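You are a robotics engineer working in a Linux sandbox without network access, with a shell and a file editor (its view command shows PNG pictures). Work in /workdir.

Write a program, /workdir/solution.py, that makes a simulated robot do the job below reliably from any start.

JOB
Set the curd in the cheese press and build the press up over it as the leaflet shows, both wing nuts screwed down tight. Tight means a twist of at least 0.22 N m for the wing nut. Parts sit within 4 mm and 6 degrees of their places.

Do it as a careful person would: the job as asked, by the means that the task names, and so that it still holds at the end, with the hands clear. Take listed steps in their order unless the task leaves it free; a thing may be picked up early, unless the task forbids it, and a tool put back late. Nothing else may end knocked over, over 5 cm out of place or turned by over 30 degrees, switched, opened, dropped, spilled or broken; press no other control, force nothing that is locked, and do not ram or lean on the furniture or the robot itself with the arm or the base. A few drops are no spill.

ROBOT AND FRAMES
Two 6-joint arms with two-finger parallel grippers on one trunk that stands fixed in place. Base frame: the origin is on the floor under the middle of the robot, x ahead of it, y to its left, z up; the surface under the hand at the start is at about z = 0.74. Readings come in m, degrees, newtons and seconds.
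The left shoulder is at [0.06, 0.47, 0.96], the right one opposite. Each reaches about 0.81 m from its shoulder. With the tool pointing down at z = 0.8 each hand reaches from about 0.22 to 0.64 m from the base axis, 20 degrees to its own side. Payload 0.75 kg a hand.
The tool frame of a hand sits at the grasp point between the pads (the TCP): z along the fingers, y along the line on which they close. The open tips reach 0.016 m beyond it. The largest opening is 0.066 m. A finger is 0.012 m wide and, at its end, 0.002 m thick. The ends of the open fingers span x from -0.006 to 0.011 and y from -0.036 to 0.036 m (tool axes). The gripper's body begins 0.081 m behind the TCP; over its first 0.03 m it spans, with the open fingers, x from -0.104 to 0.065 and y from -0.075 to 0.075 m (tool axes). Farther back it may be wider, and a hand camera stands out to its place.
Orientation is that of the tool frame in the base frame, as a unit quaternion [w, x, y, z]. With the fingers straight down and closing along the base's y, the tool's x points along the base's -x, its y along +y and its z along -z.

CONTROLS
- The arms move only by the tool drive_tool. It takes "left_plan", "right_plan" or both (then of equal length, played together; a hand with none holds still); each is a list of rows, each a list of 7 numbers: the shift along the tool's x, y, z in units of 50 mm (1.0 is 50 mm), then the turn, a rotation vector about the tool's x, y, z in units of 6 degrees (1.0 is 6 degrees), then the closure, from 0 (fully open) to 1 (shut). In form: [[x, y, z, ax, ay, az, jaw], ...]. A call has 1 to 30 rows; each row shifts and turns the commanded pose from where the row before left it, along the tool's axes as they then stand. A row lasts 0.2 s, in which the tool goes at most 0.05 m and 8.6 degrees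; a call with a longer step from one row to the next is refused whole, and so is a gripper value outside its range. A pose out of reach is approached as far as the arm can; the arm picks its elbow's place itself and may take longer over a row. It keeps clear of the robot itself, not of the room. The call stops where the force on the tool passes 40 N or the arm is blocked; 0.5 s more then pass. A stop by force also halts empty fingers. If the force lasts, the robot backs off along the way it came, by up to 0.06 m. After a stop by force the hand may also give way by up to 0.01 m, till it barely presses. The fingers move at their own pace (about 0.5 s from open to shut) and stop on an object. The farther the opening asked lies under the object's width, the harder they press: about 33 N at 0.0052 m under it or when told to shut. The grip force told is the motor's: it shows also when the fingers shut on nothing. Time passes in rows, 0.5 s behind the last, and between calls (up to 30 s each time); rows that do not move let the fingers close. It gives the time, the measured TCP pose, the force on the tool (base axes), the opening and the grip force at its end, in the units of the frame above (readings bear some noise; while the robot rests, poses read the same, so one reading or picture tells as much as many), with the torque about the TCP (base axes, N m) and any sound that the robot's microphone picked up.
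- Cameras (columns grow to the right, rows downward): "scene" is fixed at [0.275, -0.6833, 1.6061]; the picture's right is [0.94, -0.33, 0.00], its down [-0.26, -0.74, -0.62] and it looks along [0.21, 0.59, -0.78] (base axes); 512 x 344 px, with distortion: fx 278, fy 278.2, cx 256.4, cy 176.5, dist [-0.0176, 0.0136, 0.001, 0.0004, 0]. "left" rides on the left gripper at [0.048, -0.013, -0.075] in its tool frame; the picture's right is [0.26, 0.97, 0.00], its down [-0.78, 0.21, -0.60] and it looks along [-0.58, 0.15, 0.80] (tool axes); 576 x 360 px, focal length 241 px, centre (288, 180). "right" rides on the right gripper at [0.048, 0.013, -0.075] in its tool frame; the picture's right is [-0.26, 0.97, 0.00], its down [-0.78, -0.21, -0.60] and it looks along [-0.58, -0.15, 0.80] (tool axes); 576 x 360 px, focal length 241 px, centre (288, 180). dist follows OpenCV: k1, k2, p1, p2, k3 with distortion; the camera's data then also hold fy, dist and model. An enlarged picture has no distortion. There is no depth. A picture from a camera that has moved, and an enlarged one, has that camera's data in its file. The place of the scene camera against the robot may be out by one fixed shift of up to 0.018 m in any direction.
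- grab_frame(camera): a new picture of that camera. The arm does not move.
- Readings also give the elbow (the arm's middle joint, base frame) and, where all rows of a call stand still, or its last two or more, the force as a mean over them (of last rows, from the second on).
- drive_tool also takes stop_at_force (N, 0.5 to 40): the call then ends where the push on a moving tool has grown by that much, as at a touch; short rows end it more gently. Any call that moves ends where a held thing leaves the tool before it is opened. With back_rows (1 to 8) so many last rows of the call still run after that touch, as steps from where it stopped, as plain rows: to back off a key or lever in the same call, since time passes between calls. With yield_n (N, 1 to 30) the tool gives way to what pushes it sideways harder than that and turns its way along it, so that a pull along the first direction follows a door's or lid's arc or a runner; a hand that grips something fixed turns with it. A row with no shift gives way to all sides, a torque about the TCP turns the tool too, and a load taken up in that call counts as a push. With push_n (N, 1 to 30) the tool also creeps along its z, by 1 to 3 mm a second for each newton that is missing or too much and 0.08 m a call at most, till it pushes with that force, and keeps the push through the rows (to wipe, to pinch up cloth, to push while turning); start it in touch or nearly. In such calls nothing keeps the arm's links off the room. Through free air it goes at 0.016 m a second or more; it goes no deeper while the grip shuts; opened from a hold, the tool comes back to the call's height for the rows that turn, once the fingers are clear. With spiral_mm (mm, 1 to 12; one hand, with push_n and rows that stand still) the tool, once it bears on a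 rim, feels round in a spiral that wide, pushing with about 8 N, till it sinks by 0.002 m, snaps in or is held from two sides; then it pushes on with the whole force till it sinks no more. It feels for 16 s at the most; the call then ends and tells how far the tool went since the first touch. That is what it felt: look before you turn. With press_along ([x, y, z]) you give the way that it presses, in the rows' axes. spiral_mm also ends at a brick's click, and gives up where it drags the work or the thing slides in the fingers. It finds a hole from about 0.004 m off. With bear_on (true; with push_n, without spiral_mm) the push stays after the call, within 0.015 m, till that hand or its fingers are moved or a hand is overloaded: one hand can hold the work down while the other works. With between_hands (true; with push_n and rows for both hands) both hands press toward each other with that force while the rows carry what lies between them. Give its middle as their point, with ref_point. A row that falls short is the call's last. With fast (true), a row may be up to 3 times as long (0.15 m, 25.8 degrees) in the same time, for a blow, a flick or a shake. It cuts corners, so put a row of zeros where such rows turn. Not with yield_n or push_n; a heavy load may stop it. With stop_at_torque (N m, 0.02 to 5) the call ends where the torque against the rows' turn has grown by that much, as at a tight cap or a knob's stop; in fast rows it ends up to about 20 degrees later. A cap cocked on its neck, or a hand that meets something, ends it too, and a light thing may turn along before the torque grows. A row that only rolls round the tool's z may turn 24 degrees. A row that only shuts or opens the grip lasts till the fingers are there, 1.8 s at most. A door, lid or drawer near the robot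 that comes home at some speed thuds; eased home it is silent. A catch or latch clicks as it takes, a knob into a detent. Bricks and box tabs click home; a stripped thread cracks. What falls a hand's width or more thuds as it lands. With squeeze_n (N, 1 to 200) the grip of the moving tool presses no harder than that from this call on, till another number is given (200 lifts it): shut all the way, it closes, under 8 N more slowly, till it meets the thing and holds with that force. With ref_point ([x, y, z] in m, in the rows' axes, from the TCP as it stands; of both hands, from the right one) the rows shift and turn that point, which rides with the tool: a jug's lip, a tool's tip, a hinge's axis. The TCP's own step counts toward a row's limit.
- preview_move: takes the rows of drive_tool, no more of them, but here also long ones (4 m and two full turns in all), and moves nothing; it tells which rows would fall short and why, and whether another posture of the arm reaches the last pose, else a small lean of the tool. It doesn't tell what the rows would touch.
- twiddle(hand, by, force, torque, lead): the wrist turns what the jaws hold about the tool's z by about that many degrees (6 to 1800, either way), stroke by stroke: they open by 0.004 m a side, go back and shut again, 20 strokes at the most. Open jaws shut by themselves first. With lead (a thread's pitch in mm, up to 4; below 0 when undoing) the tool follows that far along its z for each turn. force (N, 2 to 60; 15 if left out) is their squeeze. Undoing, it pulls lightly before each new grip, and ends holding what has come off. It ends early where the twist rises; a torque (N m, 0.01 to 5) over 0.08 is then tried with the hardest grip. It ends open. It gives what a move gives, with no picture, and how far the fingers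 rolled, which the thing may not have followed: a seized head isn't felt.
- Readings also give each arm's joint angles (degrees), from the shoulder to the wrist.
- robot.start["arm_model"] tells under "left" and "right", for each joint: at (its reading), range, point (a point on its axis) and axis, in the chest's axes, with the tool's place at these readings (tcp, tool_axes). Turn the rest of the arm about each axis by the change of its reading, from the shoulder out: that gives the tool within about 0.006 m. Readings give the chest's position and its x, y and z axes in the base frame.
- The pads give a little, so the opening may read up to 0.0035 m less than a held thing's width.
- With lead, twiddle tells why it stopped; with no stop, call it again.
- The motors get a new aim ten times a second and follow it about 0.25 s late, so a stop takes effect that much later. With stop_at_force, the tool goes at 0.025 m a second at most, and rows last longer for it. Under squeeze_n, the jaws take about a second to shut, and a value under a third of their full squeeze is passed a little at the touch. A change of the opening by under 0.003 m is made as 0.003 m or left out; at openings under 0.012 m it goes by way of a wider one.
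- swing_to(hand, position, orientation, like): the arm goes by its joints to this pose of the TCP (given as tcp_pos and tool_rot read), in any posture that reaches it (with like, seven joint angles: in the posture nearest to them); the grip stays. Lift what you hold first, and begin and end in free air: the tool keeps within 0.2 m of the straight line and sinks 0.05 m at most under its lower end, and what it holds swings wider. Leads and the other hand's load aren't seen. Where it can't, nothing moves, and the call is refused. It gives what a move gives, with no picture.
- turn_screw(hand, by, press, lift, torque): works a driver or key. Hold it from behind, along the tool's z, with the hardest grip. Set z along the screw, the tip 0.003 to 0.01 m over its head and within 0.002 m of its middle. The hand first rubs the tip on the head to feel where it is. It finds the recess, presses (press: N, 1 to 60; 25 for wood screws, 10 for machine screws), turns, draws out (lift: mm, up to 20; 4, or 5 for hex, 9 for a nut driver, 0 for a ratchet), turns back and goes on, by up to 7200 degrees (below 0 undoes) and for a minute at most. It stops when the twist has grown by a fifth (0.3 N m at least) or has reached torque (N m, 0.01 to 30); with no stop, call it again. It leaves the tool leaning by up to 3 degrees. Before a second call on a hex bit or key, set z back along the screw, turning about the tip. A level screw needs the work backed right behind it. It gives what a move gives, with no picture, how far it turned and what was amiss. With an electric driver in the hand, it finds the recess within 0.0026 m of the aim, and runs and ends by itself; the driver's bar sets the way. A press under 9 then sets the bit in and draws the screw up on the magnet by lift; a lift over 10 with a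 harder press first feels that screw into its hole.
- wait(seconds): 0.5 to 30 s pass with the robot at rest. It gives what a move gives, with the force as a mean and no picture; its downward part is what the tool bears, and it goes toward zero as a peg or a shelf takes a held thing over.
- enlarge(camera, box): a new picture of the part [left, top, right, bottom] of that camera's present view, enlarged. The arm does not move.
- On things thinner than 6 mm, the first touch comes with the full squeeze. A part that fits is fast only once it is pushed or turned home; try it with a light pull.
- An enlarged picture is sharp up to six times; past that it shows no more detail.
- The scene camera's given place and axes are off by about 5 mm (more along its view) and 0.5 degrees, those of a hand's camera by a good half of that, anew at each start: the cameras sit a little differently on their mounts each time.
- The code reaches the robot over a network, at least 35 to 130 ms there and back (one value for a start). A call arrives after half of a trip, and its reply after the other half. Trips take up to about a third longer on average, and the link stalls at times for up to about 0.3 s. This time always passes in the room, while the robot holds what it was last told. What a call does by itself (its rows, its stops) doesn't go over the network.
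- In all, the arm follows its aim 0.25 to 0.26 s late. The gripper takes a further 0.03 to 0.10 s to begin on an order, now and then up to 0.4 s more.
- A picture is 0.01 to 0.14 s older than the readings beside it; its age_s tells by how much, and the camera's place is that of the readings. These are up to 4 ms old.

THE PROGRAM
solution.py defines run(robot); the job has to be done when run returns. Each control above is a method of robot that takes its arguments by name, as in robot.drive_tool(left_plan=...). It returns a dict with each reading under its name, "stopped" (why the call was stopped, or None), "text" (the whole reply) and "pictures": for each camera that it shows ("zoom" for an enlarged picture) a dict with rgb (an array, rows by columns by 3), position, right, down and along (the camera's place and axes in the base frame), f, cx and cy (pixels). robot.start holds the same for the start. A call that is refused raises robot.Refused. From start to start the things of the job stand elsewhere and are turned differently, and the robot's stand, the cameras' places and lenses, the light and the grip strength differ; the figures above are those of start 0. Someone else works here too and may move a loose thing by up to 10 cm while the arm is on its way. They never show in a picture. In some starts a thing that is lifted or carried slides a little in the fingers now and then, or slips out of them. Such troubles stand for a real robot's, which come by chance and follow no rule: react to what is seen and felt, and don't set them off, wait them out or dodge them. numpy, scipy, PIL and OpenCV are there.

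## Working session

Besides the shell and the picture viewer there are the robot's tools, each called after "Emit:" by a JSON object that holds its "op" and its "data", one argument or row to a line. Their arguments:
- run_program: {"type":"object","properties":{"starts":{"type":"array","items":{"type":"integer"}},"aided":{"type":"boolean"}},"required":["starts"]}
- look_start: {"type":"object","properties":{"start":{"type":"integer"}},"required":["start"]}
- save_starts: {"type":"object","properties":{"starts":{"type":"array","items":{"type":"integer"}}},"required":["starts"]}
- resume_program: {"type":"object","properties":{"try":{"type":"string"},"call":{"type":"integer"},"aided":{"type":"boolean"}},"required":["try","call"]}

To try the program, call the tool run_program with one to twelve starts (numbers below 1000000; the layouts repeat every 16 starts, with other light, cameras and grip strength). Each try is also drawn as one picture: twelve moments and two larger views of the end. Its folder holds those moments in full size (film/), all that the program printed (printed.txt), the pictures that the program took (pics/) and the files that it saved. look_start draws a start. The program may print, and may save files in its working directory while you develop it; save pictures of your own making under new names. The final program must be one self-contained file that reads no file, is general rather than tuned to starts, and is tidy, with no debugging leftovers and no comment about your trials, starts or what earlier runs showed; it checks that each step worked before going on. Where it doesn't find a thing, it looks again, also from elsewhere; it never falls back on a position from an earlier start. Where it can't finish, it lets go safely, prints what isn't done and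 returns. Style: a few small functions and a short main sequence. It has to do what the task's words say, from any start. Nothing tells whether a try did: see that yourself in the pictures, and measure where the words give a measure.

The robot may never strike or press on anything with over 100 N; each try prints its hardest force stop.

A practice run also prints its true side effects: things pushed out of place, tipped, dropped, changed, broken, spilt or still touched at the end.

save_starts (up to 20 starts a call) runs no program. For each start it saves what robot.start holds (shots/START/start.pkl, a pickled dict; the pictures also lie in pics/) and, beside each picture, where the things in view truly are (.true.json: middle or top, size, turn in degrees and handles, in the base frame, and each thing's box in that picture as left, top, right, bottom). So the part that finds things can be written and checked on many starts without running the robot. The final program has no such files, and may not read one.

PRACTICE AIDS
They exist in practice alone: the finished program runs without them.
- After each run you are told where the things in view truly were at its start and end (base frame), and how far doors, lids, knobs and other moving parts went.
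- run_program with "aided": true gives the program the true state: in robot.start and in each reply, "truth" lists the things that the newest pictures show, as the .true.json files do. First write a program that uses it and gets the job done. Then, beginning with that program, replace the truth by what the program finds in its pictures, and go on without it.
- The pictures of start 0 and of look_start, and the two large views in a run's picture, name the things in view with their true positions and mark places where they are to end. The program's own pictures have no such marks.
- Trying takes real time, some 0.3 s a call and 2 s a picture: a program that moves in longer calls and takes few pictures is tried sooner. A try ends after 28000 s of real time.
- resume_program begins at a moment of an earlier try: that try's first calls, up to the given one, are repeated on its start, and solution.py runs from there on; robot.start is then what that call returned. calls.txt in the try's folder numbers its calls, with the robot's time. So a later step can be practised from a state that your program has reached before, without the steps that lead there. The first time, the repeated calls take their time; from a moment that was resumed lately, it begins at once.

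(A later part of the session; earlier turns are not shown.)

```bash
cd /workdir; wc -l src/*.py; cat src/a_geom.py src/b_view.py
```

```text
  178 src/a_geom.py
  168 src/b_view.py
  119 src/c_parts.py
  117 src/c_scan.py
   38 src/d_kin.py
  129 src/e_arm.py
   50 src/f_cal.py
  183 src/g_plan.py
  181 src/h_move.py
  166 src/h_survey.py
  168 src/i_fit.py
  101 src/j_nuts.py
   82 src/k_pull.py
   89 src/z_main.py
 1769 total
import collections
import copy
import functools
import itertools
import math

import cv2
import numpy as np
from scipy import ndimage, optimize, spatial
from scipy.sparse import csgraph
from scipy.spatial.transform import Rotation

MM = 0.001
TABLE = 0.74
X, Y, Z = np.eye(3)
CHANCE = np.random.default_rng(0)


class Trouble(Exception):
    """A step did not work."""


# ---------------------------------------------------------------- poses (4 x 4 matrices)

def shift(x=0.0, y=0.0, z=0.0):
    pose = np.eye(4)
    pose[:3, 3] = x, y, z
    return pose


def turn(axis, degrees):
    pose = np.eye(4)
    pose[:3, :3] = cv2.Rodrigues(np.asarray(axis, float) * math.radians(degrees))[0]
    return pose


def place_of(pose):
    return pose[:3, 3]


def apply(pose, points):
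    return np.asarray(points) @ pose[:3, :3].T + pose[:3, 3]


def inverse(pose):
    result = np.eye(4)
    result[:3, :3] = pose[:3, :3].T
    result[:3, 3] = -pose[:3, :3].T @ pose[:3, 3]
    return result


def nudged(pose, step):
    """The pose shifted by step[:3] (m) and turned about its own origin by step[3:] (degrees), in base axes."""
    result = turn(step[3:], 1) @ pose
    result[:3, 3] = pose[:3, 3] + step[:3]
    return result


def step_between(start, end):
    """The step that nudges start to end."""
    spin = Rotation.from_matrix(end[:3, :3] @ start[:3, :3].T).as_rotvec(degrees=True)
    return np.concatenate([end[:3, 3] - start[:3, 3], spin])


def heading(pose):
    return math.degrees(math.atan2(pose[1, 0], pose[0, 0]))


def tilt(pose):
    """The angle between the pose's z axis and the upright."""
    return math.degrees(math.acos(np.clip(pose[2, 2], -1, 1)))


def best(scored, count=1):
    """The first few of the tuples, ordered by the score that each begins with."""
    return sorted(scored, key=lambda entry: -entry[0])[:count]


def length(vector):
    return np.linalg.norm(vector, axis=-1)


def unit(vector):
    return vector / (length(vector)[..., None] + 1e-12)


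# ---------------------------------------------------------------- solids, given in mm

class Tube:
    """An upright cylinder, with a bore or without."""

    def __init__(self, radius, bottom, top, bore=0.0, at=(0, 0), rims=(0, 1)):
        self.radius, self.bore, self.heights = radius * MM, bore * MM, np.array([bottom, top]) * MM
        self.at, self.rims = np.array([*at, 0]) * MM, rims
        self.corners = self.at + np.c_[[[-self.radius] * 2, [self.radius] * 2], self.heights]

    def edges(self, eye, spacing):
        """Points on the rims and on the outline seen from the eye, and the edge's direction at each."""
        for radius in filter(None, (self.radius, self.bore)):
            angles = np.linspace(0, 2 * np.pi, int(np.clip(6.3 * radius / spacing, 16, 96)), endpoint=False)
            outward = np.c_[np.cos(angles), np.sin(angles), 0 * angles]
            for rim in self.rims:
                yield self.at + radius * outward + self.heights[rim] * Z, outward[:, [1, 0, 2]] * [-1, 1, 0]
        x, y, _ = eye - self.at
        if math.hypot(x, y) > 1.05 * self.radius:
            for side in (-1, 1):
                angle = math.atan2(y, x) + side * math.acos(self.radius / math.hypot(x, y))
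                foot = self.at + self.radius * np.array([math.cos(angle), math.sin(angle), 0])
                yield segment(foot + self.heights[0] * Z, foot + self.heights[1] * Z, spacing)

    def hides(self, points, eye, margin):
        """Which points' lines of sight pass through the tube, grown by the margin."""
        start, ray = points - self.at, eye - points + 1e-9
        cuts = (self.heights + [-margin, margin] - start[:, 2:]) / ray[:, 2:]
        enter, leave = np.maximum(cuts.min(1), 0), np.minimum(cuts.max(1), 1)
        a, b, c = (ray[:, :2] ** 2).sum(1), (start * ray)[:, :2].sum(1), (start[:, :2] ** 2).sum(1)
        nearest, *ends = (a * t * t + 2 * b * t + c for t in (np.clip(-b / a, enter, leave), enter, leave))
        in_wall = np.maximum(*ends) > (self.bore - margin) ** 2 if self.bore else True
        return (enter < leave) & (nearest < (self.radius + margin) ** 2) & in_wall

    def distance(self, points):
        out = length(points[..., :2] - self.at[:2])
        across = np.maximum(out - self.radius, self.bore - out if self.bore else -1)
        along = np.maximum(self.heights[0] - points[..., 2], points[..., 2] - self.heights[1])
        return np.where((across > 0) & (along > 0), np.hypot(across, along), np.maximum(across, along))


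class Block:
    """A convex solid between two polygons of as many corners."""

    def __init__(self, first, second):
        first, second = np.array(first) * MM, np.array(second) * MM
        self.corners = np.r_[first, second]
        self.lines = [*zip(first, np.roll(first, 1, 0)), *zip(second, np.roll(second, 1, 0)), *zip(first, second)]
        self.faces = np.unique(spatial.ConvexHull(self.corners).equations.round(6), axis=0)

    def edges(self, eye, spacing):
        return (segment(a, b, spacing) for a, b in self.lines)

    def hides(self, points, eye, margin):
        outside = points @ self.faces[:, :3].T + self.faces[:, 3] - margin
        rate = (eye - points) @ self.faces[:, :3].T + 1e-12
        enter, leave = np.where(rate < 0, -outside / rate, 0).max(1), np.where(rate > 0, -outside / rate, 1).min(1)
        return np.maximum(enter, 0) < np.minimum(leave, 1)

    def distance(self, points):
        return (points @ self.faces[:, :3].T + self.faces[:, 3]).max(-1)


def box(xs, ys, zs):
    ring = [(xs[0], ys[0]), (xs[1], ys[0]), (xs[1], ys[1]), (xs[0], ys[1])]
    return Block(*([(x, y, z) for x, y in ring] for z in zs))


def bounds(solids):
    corners = np.concatenate([solid.corners for solid in solids])
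    return corners.min(0), corners.max(0)


def segment(a, b, spacing):
    count = min(int(length(b - a) / spacing + 0.5), 24)
    return a + (b - a) * (np.arange(count)[:, None] + 0.5) / max(count, 1), np.tile(unit(b - a), (count, 1))


def hidden(solids, pose, points, eye, margin):
    points, eye = apply(inverse(pose), points), apply(inverse(pose), eye)
    return np.any([solid.hides(points, eye, margin) for solid in solids], axis=0)


def screened(things, points, eyes, margin):
    """Which points are hidden by the things, from one eye or from one for each point."""
    covered, rays = np.zeros(len(points), bool), unit(points - eyes)
    for thing in things:
        low, high = bounds(thing.solids)
        near = length(np.cross(apply(thing.pose, (low + high) / 2) - points, rays)) < length(high - low) / 2 + margin
        if near.any():
            covered[near] |= hidden(thing.solids, thing.pose, points[near], np.broadcast_to(eyes, points.shape)[near], margin)
    return covered


# ---------------------------------------------------------------- fitting solids to pictures

SURPRISE = 0.004  # what a fit has to gain in its match for each squared spread that it strays from the guess


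class View:
    """A picture, the pose of its camera, and the things that may stand in front of what is looked for."""

    def __init__(self, picture, camera, screens=()):
        self.camera, self.screens = camera, list(screens)
        self.focal, self.centre = picture["f"], np.array([picture["cx"], picture["cy"]]) - 0.5
        self.colours = cv2.GaussianBlur(picture["rgb"].astype(np.float32), (0, 0), 0.7)
        self.size = np.array(self.colours.shape[1::-1])
        gx, gy = (cv2.Sobel(self.colours, -1, *order, scale=1 / 8) for order in ((1, 0), (0, 1)))
        xx, xy, yy = ((a * b).sum(2) for a, b in ((gx, gx), (gx, gy), (gy, gy)))
        faint = (1.5 + 0.03 * cv2.blur(self.colours.sum(2) / 3, (5, 5))) ** 2
        self.grain = np.dstack([xx - yy, 2 * xy]) / (xx + yy + faint)[..., None]

    @property
    def eye(self):
        return place_of(self.camera)

    def of(self, thing):
        """The same view, with this thing no longer a screen."""
        view = copy.copy(self)
        view.screens = [screen for screen in self.screens if screen is not thing]
        return view

    def pixels(self):
        return np.stack(np.meshgrid(*map(np.arange, self.size)), -1)

    def project(self, points):
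        local = apply(inverse(self.camera), points)
        return self.centre + self.focal * local[..., :2] / np.maximum(local[..., 2:], 1e-3)

    def ray(self, pixels):
        flat = (np.asarray(pixels, float) - self.centre) / self.focal
        return unit(np.concatenate([flat, np.ones_like(flat[..., :1])], -1) @ self.camera[:3, :3].T)

    def shows(self, points, border=2):
        pixels = self.project(points)
        seen = ((pixels >= border) & (pixels < self.size - border)).all(-1)
        seen[seen] = ~screened(self.screens, points[seen], self.eye, 2 * MM)
        return seen

    def outline(self, solids, pose, spacing=4):
        """The solids' visible edge points, their pixels and the edges' normals in the picture."""
        eye = apply(inverse(pose), self.eye)
        edges = [edge for solid in solids for edge in solid.edges(eye, spacing * length(eye) / self.focal)]
        points, ways = (np.concatenate(part) for part in zip(*edges))
        points, ways = apply(pose, points), ways @ pose[:3, :3].T
        strides = np.minimum(length(np.diff(self.project(points), axis=0, prepend=0)), 12)
        seen = np.diff(np.cumsum(strides) // np.clip(strides.sum() / 300, spacing / 2, 10), prepend=-1) > 0
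        seen[seen] = self.shows(points[seen])
        seen[seen] = ~hidden(solids, pose, points[seen], self.eye, -0.1 * MM)
        points, ways, pixels = points[seen], ways[seen], self.project(points[seen])
        return points, pixels, unit(self.project(points + 1e-4 * ways) - pixels)[:, ::-1] * [1, -1]

    def find_edges(self, pixels, normals, reach):
        """How far along its normal the likeliest edge lies from each pixel, and how clear it is (0 to 1)."""
        steps = np.arange(-reach - 1, reach + 1.1, 0.5)
        line = pixels[:, None] + steps[:, None] * normals[:, None]
        profile = sum(sample(self.colours, line + side * normals[:, None, ::-1] * [1, -1]) for side in (-1, 0, 1)) / 3
        slope = length(profile[:, 2:] - profile[:, :-2])
        clear = slope / (slope + 2.5 + 0.04 * profile[:, 1:-1].mean(2))
        before, here, after = slope[:, :-2], slope[:, 1:-1], slope[:, 2:]
        merit = clear[:, 1:-1] ** 2 * np.exp(-(steps[2:-2] / reach) ** 2) * ((here >= before) & (here > after))
        best = np.arange(len(pixels)), merit.argmax(1)
        finer = 0.25 * (before - after)[best] / np.minimum((before - 2 * here + after)[best], -1e-6)
        return steps[2:-2][best[1]] + np.clip(finer, -0.25, 0.25), clear[:, 1:-1][best] * (merit[best] > 0)

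    def slopes(self, points, normals, pivot):
        """Pixels moved along the normals for each part of a step about the pivot."""
        local = apply(inverse(self.camera), points)
        push = np.c_[normals, -(normals * local[:, :2]).sum(1) / local[:, 2]] * self.focal / local[:, 2:]
        push = push @ self.camera[:3, :3].T
        return np.c_[push, np.radians(np.cross(points - pivot, push))]

    def agreement(self, pixels, normals, blur=0.0):
        """How well the picture's edges run as the given ones do: near 0 by chance, 1 at best."""
        grain = cv2.GaussianBlur(self.grain, (0, 0), blur) if blur else self.grain
        x, y = normals[..., 0], normals[..., 1]
        return (sample(grain, pixels) * np.stack([x * x - y * y, 2 * x * y], -1)).sum(-1)


def enlarged(robot, name, camera, focal, frame, points):
    """The named camera's view, enlarged round the points."""
    local = apply(inverse(camera), points)
    pixels = frame / 2 + focal * local[:, :2] / np.maximum(local[:, 2:], 0.02)
    low, high = np.clip([pixels.min(0), pixels.max(0)], 0, frame)
    size = frame * np.clip(((high - low) / frame).max(), 1 / 6, 0.95)
    corner = np.clip((low + high - size) / 2, 0, frame - size)
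    return View(robot.enlarge(camera=name, box=[int(v) for v in (*corner, *corner + size)])["pictures"]["zoom"], camera)


def sample(image, pixels):
    """The image's values at an array of pixels, which need not be whole."""
    flat = np.asarray(pixels, np.float32).reshape(-1, 2)
    padded = np.resize(flat, (len(flat) // 1024 + 1, 1024, 2))
    values = cv2.remap(image, padded, None, cv2.INTER_LINEAR, borderMode=cv2.BORDER_REPLICATE)
    return values.reshape(-1, *image.shape[2:])[:len(flat)].reshape(*np.shape(pixels)[:-1], *image.shape[2:])


def spread_of(across, up, lean, spin):
    """A spread of poses (its columns are independent, likely steps), from millimetres and degrees."""
    return np.diag([across * MM, across * MM, up * MM, lean, lean, spin])


def refine(solids, pose, views, spread, prior=None, reaches=(6, 4, 3, 2, 2, 1.5)):
    """The pose that lays the solids' edges on those of the views, within about the spread of the prior.
    Also gives what the views alone know about it (an inverse covariance)."""
    prior, stiffness = pose if prior is None else prior, np.linalg.inv(spread @ spread.T)
    knowledge = np.zeros((6, 6))
    for reach in reaches:
        rows = []
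        for view in views:
            points, pixels, normals = view.outline(solids, pose)
            if len(points):
                noise = math.hypot(0.4, 0.15 * MM * view.focal / length(place_of(pose) - view.eye))
                rows.append(np.c_[view.slopes(points, normals, place_of(pose)),
                                  *view.find_edges(pixels, normals, reach), np.full(len(points), 3 * noise)])
        if not rows:
            break
        slopes, (gaps, clear, noise) = np.concatenate(rows)[:, :6], np.concatenate(rows)[:, 6:].T
        step, pull = np.zeros(6), stiffness @ step_between(pose, prior)
        for _ in range(4):
            weights = clear ** 2 / (1 + ((gaps - slopes @ step) / (0.4 * reach)) ** 2) ** 2 / noise ** 2
            knowledge = slopes.T * weights @ slopes
            step = np.linalg.solve(knowledge + stiffness, slopes.T * weights @ gaps + pull)
        pose = nudged(pose, step)
    return pose, knowledge


def match(solids, pose, views):
    """How well the solids at this pose agree with the views (0 to 1)."""
    scores = np.concatenate([view.agreement(*view.outline(solids, pose)[1:]) for view in views])
    return scores.sum() / (len(scores) + 12)


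def slide(solids, pose, view, radius, count=1):
    """The poses, at the same distance and up to radius pixels off, at which the solids best suit the view."""
    _, pixels, normals = view.outline(solids, pose)
    keep = np.linspace(0, len(pixels) - 1, min(len(pixels), 250)).astype(int)
    stride = max(1.0, radius / 24)
    grid = np.arange(-radius, radius + 0.1, stride)
    offsets = np.stack(np.meshgrid(grid, grid), -1)
    scores = view.agreement(pixels[keep] + offsets[:, :, None], normals[keep], 0.7 * stride).sum(-1) / (len(keep) + 3)
    peaks = np.argwhere(scores == ndimage.maximum_filter(scores, 5))
    peaks = peaks[np.argsort(-scores[tuple(peaks.T)])[:count]]
    ray = place_of(pose) - view.eye
    middle = pixels.mean(0) if len(pixels) else view.centre
    swings = [np.degrees(np.cross(view.ray(middle), view.ray(middle + offsets[tuple(peak)]))) for peak in peaks]
    return [(scores[tuple(peak)], shift(*np.cross(np.radians(swing), ray)) @ pose) for peak, swing in zip(peaks, swings)]


def scatter(solids, pose, views, spread):
    """Poses within about the spread that suit the views, with rough scores: the ends of many short random climbs."""
    draws, outlines = np.zeros((40, 6)), [[part[::1 + len(part) // 80] for part in view.outline(solids, pose)] for view in views]
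    for reach, blur in ((1.2, 3), (0.5, 2.5), (0.3, 2), (0.15, 1.5)):
        draws = draws[:, None] + reach * CHANCE.normal(size=(len(draws), 25, 6)) * (np.arange(25) > 0)[:, None]
        scores = -SURPRISE * length(draws) ** 2
        for view, (points, pixels, normals) in zip(views, outlines):
            moves = [draws @ (view.slopes(points, way + 0 * normals, place_of(pose)) @ spread).T for way in np.eye(2)]
            scores += view.agreement(pixels + np.stack(moves, -1), normals, blur).sum(-1) / (len(points) + 3) / len(views)
        draws, scores = draws[np.arange(len(draws)), scores.argmax(1)], scores.max(1)
    return [(score, nudged(pose, spread @ draw)) for score, draw in zip(scores, draws)]
```

```bash
cd /workdir; cat src/c_parts.py src/c_scan.py
```

```text
# ---------------------------------------------------------------- the parts and the hand (mm; a part's origin is at its foot)

ROD_X, ROD_TOP, PLATE_TOP = 95.7, 233.5, 25
PLATE = [box((-130, 130), (-85, 85), (3, PLATE_TOP)),
         *(Tube(7, PLATE_TOP, PLATE_TOP + 7, at=(x, 0), rims=(1,)) for x in (-ROD_X, ROD_X)),
         *(Tube(4, PLATE_TOP, PLATE_TOP + 6.5, at=at) for at in itertools.product((-53.4, 53.4), repeat=2))]
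RODS = [[Tube(3.75, PLATE_TOP + 7, ROD_TOP - 23.5, at=(x, 0), rims=(1,)), Tube(4, ROD_TOP - 23.5, ROD_TOP - 1, at=(x, 0), rims=(1,)),
         Tube(3.2, ROD_TOP - 1, ROD_TOP, at=(x, 0), rims=(1,))] for x in (-ROD_X, ROD_X)]
BASE = PLATE + RODS[0] + RODS[1]
WING = [(7.6, 1.4), (13.1, 3.1), (20.5, 11.8), (20.4, 19.3), (14.1, 20.3), (7.6, 11)]
SHAPES = {
    "base": BASE,
    "board": [box((-110, 110), (-50, 50), (0, 8)), *(Tube(3.5, 8, 22, at=(x, 20), rims=(1,)) for x in (-80, -30)),
              *(box((x - 8, x + 8), (17, 33), (8, 16)) for x in (20, 75))],
    "leaflet": [Block(*([(x, -96, 0), (x, 96, 0), (x, 56, 265)] for x in (-210, 210)))],
    "dish": [Tube(70, 0, 24, 66.3), Tube(54, 3, 9, 51.9, rims=(1,)), Tube(52.2, 3, 6.9, 49.9, rims=(1,)), Tube(67, 0.5, 4, rims=())],
    "hoop": [Tube(49, 0, 75, 46.4), Tube(46.7, 1, 74, 45.4, rims=(1,)), Tube(45, 1, 47, rims=(1,))],
    "follower": [Tube(44.5, 0, 12), Tube(10, 12, 30), Tube(8, 30, 32, rims=(1,))],
    "block": [Tube(21.6, 0, 45, 10.3)],
    "bar": [box((-118, 118), (-17, 17), (0, 18)), *(Tube(4.8, 18, 18.05, at=(x, 0), rims=(1,)) for x in (-ROD_X, ROD_X))],
    "spring": [Tube(8.8, 2, 38, 5.5)],
    "washer": [Tube(13, 0, 3, 4.3)],
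    "nut": [Tube(8.3, 0, 11, 4.2), *(Block(*([(x, side * y, z) for y, z in WING] for x in (-1.5, 1.5))) for side in (-1, 1))]}
# Edges that help to tell a part from other things, though not to measure it.
MARKS = {"spring": [Tube(8.9, z, z + 0.01, rims=(1,)) for z in range(6, 36, 4)]}
PALM = [box((-25, 25), (-75, 75), (-100, -81)), box((-104, -30), (-23, 23), (-138, -95)), box((30, 68), (-28, 28), (-95, -65)),
        Tube(42, -200, -100)]


class Thing:
    """A part, or something that is only in the way."""

    def __init__(self, kind, pose, solids=None):
        self.kind, self.pose, self.solids = kind, pose, solids or SHAPES[kind]
        self.fitted = self.lost = False


def lost(thing, how="is not where it was"):
    thing.lost = True
    return Trouble(f"the {thing.kind} {how}")


@functools.cache
def edge_points(kind):
    return np.concatenate([points for solid in SHAPES[kind] for eye in (X, Y) for points, _ in solid.edges(eye, 3 * MM)])


@functools.cache
def outer_points(kind):
    """Points on a part's edges, about a centimetre apart."""
    return edge_points(kind)[np.unique((edge_points(kind) / (10 * MM)).round(), axis=0, return_index=True)[1]]


def points_on(thing):
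    points = outer_points(thing.kind)
    return apply(thing.pose, points[np.linspace(0, len(points) - 1, min(len(points), 30)).astype(int)])


def middle_of(thing):
    return apply(thing.pose, np.mean(bounds(thing.solids), axis=0))


def corners_of(thing, margin=0.0):
    low, high = bounds(thing.solids)
    return apply(thing.pose, list(itertools.product(*zip(low - margin, high + margin))))


def without(things, thing):
    return [other for other in things if other is not thing]


def locate(thing, guesses, views, spread, tries=5):
    """The match and the pose of a thing that lies within about the spread of one of the guesses, most likely the first."""
    solids, views, fits = thing.solids, [view.of(thing) for view in views], []
    starts = [(score, pose, index) for index, guess in enumerate(guesses) for score, pose in scatter(solids, guess, views, spread)]
    for _, pose, index in [(0, guesses[0], 0), *best(starts, tries)]:
        pose = refine(solids, pose, views, spread, guesses[index], (7, 5, 3, 2, 2))[0]
        strays = length(np.linalg.solve(spread, step_between(guesses[index], pose))) ** 2 + 5 * (index > 0)
        fits.append((match(solids, pose, views) - SURPRISE * strays, pose))
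    pose = best(fits)[0][1]
    return math.sqrt(math.prod(max(match(edges, pose, views), 0) for edges in (solids, MARKS.get(thing.kind, solids)))), pose


def fingers(opening):
    """The fingers' tapered ends, in the tool frame."""
    tip = [(-1.3, 0, 16), (8.7, 0, 16), (8.7, 1.5, 16), (-1.3, 1.5, 16)]
    root = [(-21.5, 5.4, -45), (20.5, 6.3, -45), (21.1, 27.9, -45), (-21.5, 27.9, -45)]
    return [Block(*([(x, side * (opening / MM / 2 + y), z) for x, y, z in ring] for ring in (tip, root))) for side in (-1, 1)]


def knuckles(opening):
    """The fingers' thick rear parts."""
    return [box((-25, 32), sorted(side * (opening / MM / 2 + y) for y in (6, 27)), (-70, -44)) for side in (-1, 1)]


def camera_mount(side):
    """The hand camera's pose in the tool frame as it is built, before it is measured."""
    sign = 1 if side == "left" else -1
    return shift(0.0484, -0.0129 * sign, -0.074) @ turn(Z, 90 - 14.84 * sign) @ turn(X, -36.64)


@functools.cache
def hand_balls(side):
    """Balls that fill the shut hand: middle in the tool frame, radius, and their share of the opening along y."""
    body = [(50, -13 if side == "left" else 13, -79, 20), (-6, 0, -125, 40), (0, 0, -165, 40), (-45, 0, -122, 25),
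            *((x, y, z, 15) for x in (-70, -91) for y in (-10, 10) for z in (-109, -127)),
            *((x, y, -95, 15) for x in (-13, 13) for y in range(-63, 64, 18))]
    finger = [(x, 16, z, 12.5) for x in (-14, 3, 21) for z in (-52, -69)]
    for back in (0.8, 6, 12, 20, 30, 42, 55):
        radius = 0.75 + 0.17 * back
        edges = -1.3 - 0.33 * back + 0.7 * radius, 8.7 + 0.2 * back - 0.7 * radius
        finger += [(x, 0.1 * back + radius, 16 - back, radius) for x in edges]
    return np.array([(*np.array(ball) * MM, 0) for ball in body]
                    + [(*np.array(ball) * [1, sign, 1, 1] * MM, sign / 2) for ball in finger for sign in (-1, 1)])


FRAME, FOCAL = np.array([576, 360]), 241.3


# ---------------------------------------------------------------- searching the table

TABLE_TOP = np.array([(0.14, -0.64), (0.78, 0.64)])
WOODEN = ("board", "base", "bar")


class Mosaic:
    """The edges that some views show, laid on level planes over the table."""

    def __init__(self, views, area, pitch):
        self.views, self.pitch, self.layers, self.low = views, pitch, {}, np.min(area, 0)[:2]
        self.size = (np.ptp(area, axis=0)[:2] / pitch).astype(int)
        self.fields = [self.levelled(view) for view in views]

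    def levelled(self, view):
        """The view's edges as they would run on a level plane, and where its screens leave the table in sight."""
        pixels, grain = view.pixels(), view.grain @ [1, 1j]
        normals = np.stack([np.sqrt(grain).real, np.sqrt(grain).imag], -1)
        normals = np.dstack([normals, -(normals * (pixels - view.centre)).sum(-1) / view.focal]) @ view.camera[:2, :3].T
        grain = abs(grain) * (unit(normals) @ [1, 1j]) ** 2
        rays = view.ray(pixels[3::6, 3::6])
        spots = view.eye + rays * (TABLE + 0.03 - view.eye[2]) / np.minimum(rays[..., 2:], -0.1)
        seen = cv2.resize(view.shows(spots, 0).astype(np.float32), view.size)
        blur = 0.6 * self.pitch * view.focal / np.median(length(spots - view.eye))
        return cv2.GaussianBlur((np.dstack([grain.real, grain.imag, 1 + 0 * seen]) * seen[..., None]).astype(np.float32), (0, 0), blur)

    def layer(self, level):
        """The edges on the plane that lies so many pitches above the table: row after row, twice over."""
        if level not in self.layers:
            plane = np.c_[np.eye(4, 2) * self.pitch, [*self.low, TABLE + level * self.pitch, 1]]
            total = np.zeros((*self.size[::-1], 3), np.float32)
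            for view, field in zip(self.views, self.fields):
                lens = np.c_[np.eye(3, 2) * view.focal, [*view.centre, 1]]
                total += cv2.warpPerspective(field, lens @ inverse(view.camera)[:3] @ plane, self.size,
                                             flags=cv2.WARP_INVERSE_MAP + cv2.INTER_LINEAR)
            self.layers[level] = np.tile((total[..., :2] / (total[..., 2:] + 0.3)).reshape(-1, 2).T, 2).copy()
        return self.layers[level]

    def scores(self, solids, stance):
        """How well the solids' level edges, as seen from above, suit each spot of the table."""
        eye, (low, high) = apply(inverse(stance), 9 * Z), bounds(solids)
        edges = [edge for solid in solids for edge in solid.edges(eye, max(2 * MM, length(high - low) / 25))]
        points, ways = (np.concatenate(part) for part in zip(*edges))
        points, ways = apply(stance, points), ways @ stance[:3, :3].T
        weights = sum(1.0 - hidden(solids, stance, points, Z + 0.4 * side, -0.1 * MM) for side in (X, -X, Y, -Y))
        keep = (weights > 1) & (abs(ways[:, 2]) < 0.7)
        cells, grains = (points[keep] / self.pitch).round().astype(int), -weights[keep] * (unit(ways[keep, :2]) @ [1, 1j]) ** 2
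        lengthwise = (grains * np.conj(grains.sum() + 1e-3)).real > 0
        return np.sqrt(math.prod(self.agreement(cells[group], grains[group]) for group in (lengthwise, ~lengthwise) if group.any()))

    def agreement(self, cells, grains):
        total = np.zeros(self.size.prod(), np.float32)
        for (x, y, level), grain in zip(cells, grains / abs(grains).sum()):
            start = (y * self.size[0] + x) % len(total)
            for edges, share in zip(self.layer(level), (grain.real, grain.imag)):
                cv2.scaleAdd(edges[start:start + len(total)], share, total, total)
        return np.maximum(total, 0).reshape(self.size[::-1])

    def candidates(self, solids, stances, count):
        """The likeliest poses of the solids on the table, each in one of the stances."""
        top, choice = np.zeros(self.size[::-1], np.float32), np.zeros(self.size[::-1], int)
        for index, stance in enumerate(stances):
            scores = self.scores(solids, stance)
            choice[scores > top], top = index, np.maximum(scores, top)
        peaks = np.argwhere((top == ndimage.maximum_filter(top, 7)) & (top > 0))
        return best([(top[y, x], shift(*self.low + self.pitch * np.array([x, y]), TABLE) @ stances[choice[y, x]]) for y, x in peaks], count)


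def clutter(view):
    """For each pixel: how many clear edges of all directions lie round it, and how much of that ground is free.
    The screens' edges do not count, and only the broad faces of wooden ones are free."""
    far = view.eye + view.ray(view.pixels()[2::4, 2::4]).reshape(-1, 3)
    taken = screened([thing for thing in view.screens if thing.kind not in WOODEN], far, view.eye, 4 * MM)
    for thing in view.screens:
        for solid in thing.solids if thing.kind in WOODEN else ():
            taken |= hidden([solid], thing.pose, far, view.eye, 2.5 * MM) > hidden([solid], thing.pose, far, view.eye, -3.5 * MM)
    free = cv2.resize(np.float32(~taken).reshape(view.size[1] // 4, -1), view.size)[..., None]
    grain, blur = view.grain * length(view.grain)[..., None] ** 3 * free, 0.008 * view.focal / (view.eye[2] - TABLE)
    busy = cv2.GaussianBlur(length(grain), (0, 0), blur) - length(cv2.GaussianBlur(grain, (0, 0), blur))
    return np.dstack([busy, cv2.GaussianBlur(free, (0, 0), blur)])


def busy_spots(views, things):
    """Places on the table or on the things at which something else seems to lie, with scores: the clearest first."""
    grid = np.array(list(itertools.product(*(np.arange(*ends, 5 * MM) for ends in TABLE_TOP.T), [0])))
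    spots = np.concatenate([grid[(gaps(grid[:, None] + (level - MM) * Z, 0, things) < 0) | (level == TABLE)] + (level + 8 * MM) * Z
                            for level in levels(things)])
    spots, total = spots[gaps(spots[:, None], 0, things) > 4 * MM], 0
    for view in views:
        total += view.shows(spots)[:, None] * sample(clutter(view), view.project(spots))
    scores = total[:, 0] / (total[:, 1] + 0.5)
    while scores.max() > 0:
        spot = spots[scores.argmax()]
        yield scores.max(), spot
        scores[length(spots - spot) < 0.025] = 0


def levels(things):
    """The heights of the table and of the broad tops of the things."""
    tops = {apply(thing.pose, solid.corners)[:, 2].max() for thing in things if thing.kind in WOODEN for solid in thing.solids[:1]}
    return sorted({TABLE, *np.round(list(tops), 3)})


def lying(kind, yaw, pitch=0, roll=0):
    """A part's pose on its side, with its middle over the origin."""
    pose = turn(Z, yaw) @ turn(Y, 90 - pitch) @ turn(Z, roll) @ shift(*-np.mean(bounds(SHAPES[kind]), axis=0))
    return shift(0, 0, -apply(pose, edge_points(kind))[:, 2].min()) @ pose


def stances(kind):
    """The ways in which a thing may rest: those upright, then any on its side."""
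    yaws = {"base": range(0, 180, 3), "leaflet": range(0, 180, 3), "board": range(0, 360, 3), "bar": range(0, 180, 2),
            "nut": range(0, 180, 15)}.get(kind, [0])
    leans = {"block": [(0, 0)], "spring": [(0, 0), (25, 0)], "nut": [(0, -20), (0, 0), (0, 20)]}.get(kind, [])
    return filter(None, ([turn(Z, yaw) for yaw in yaws], [lying(kind, yaw, *lean) for yaw in range(0, 360, 12) for lean in leans]))
```

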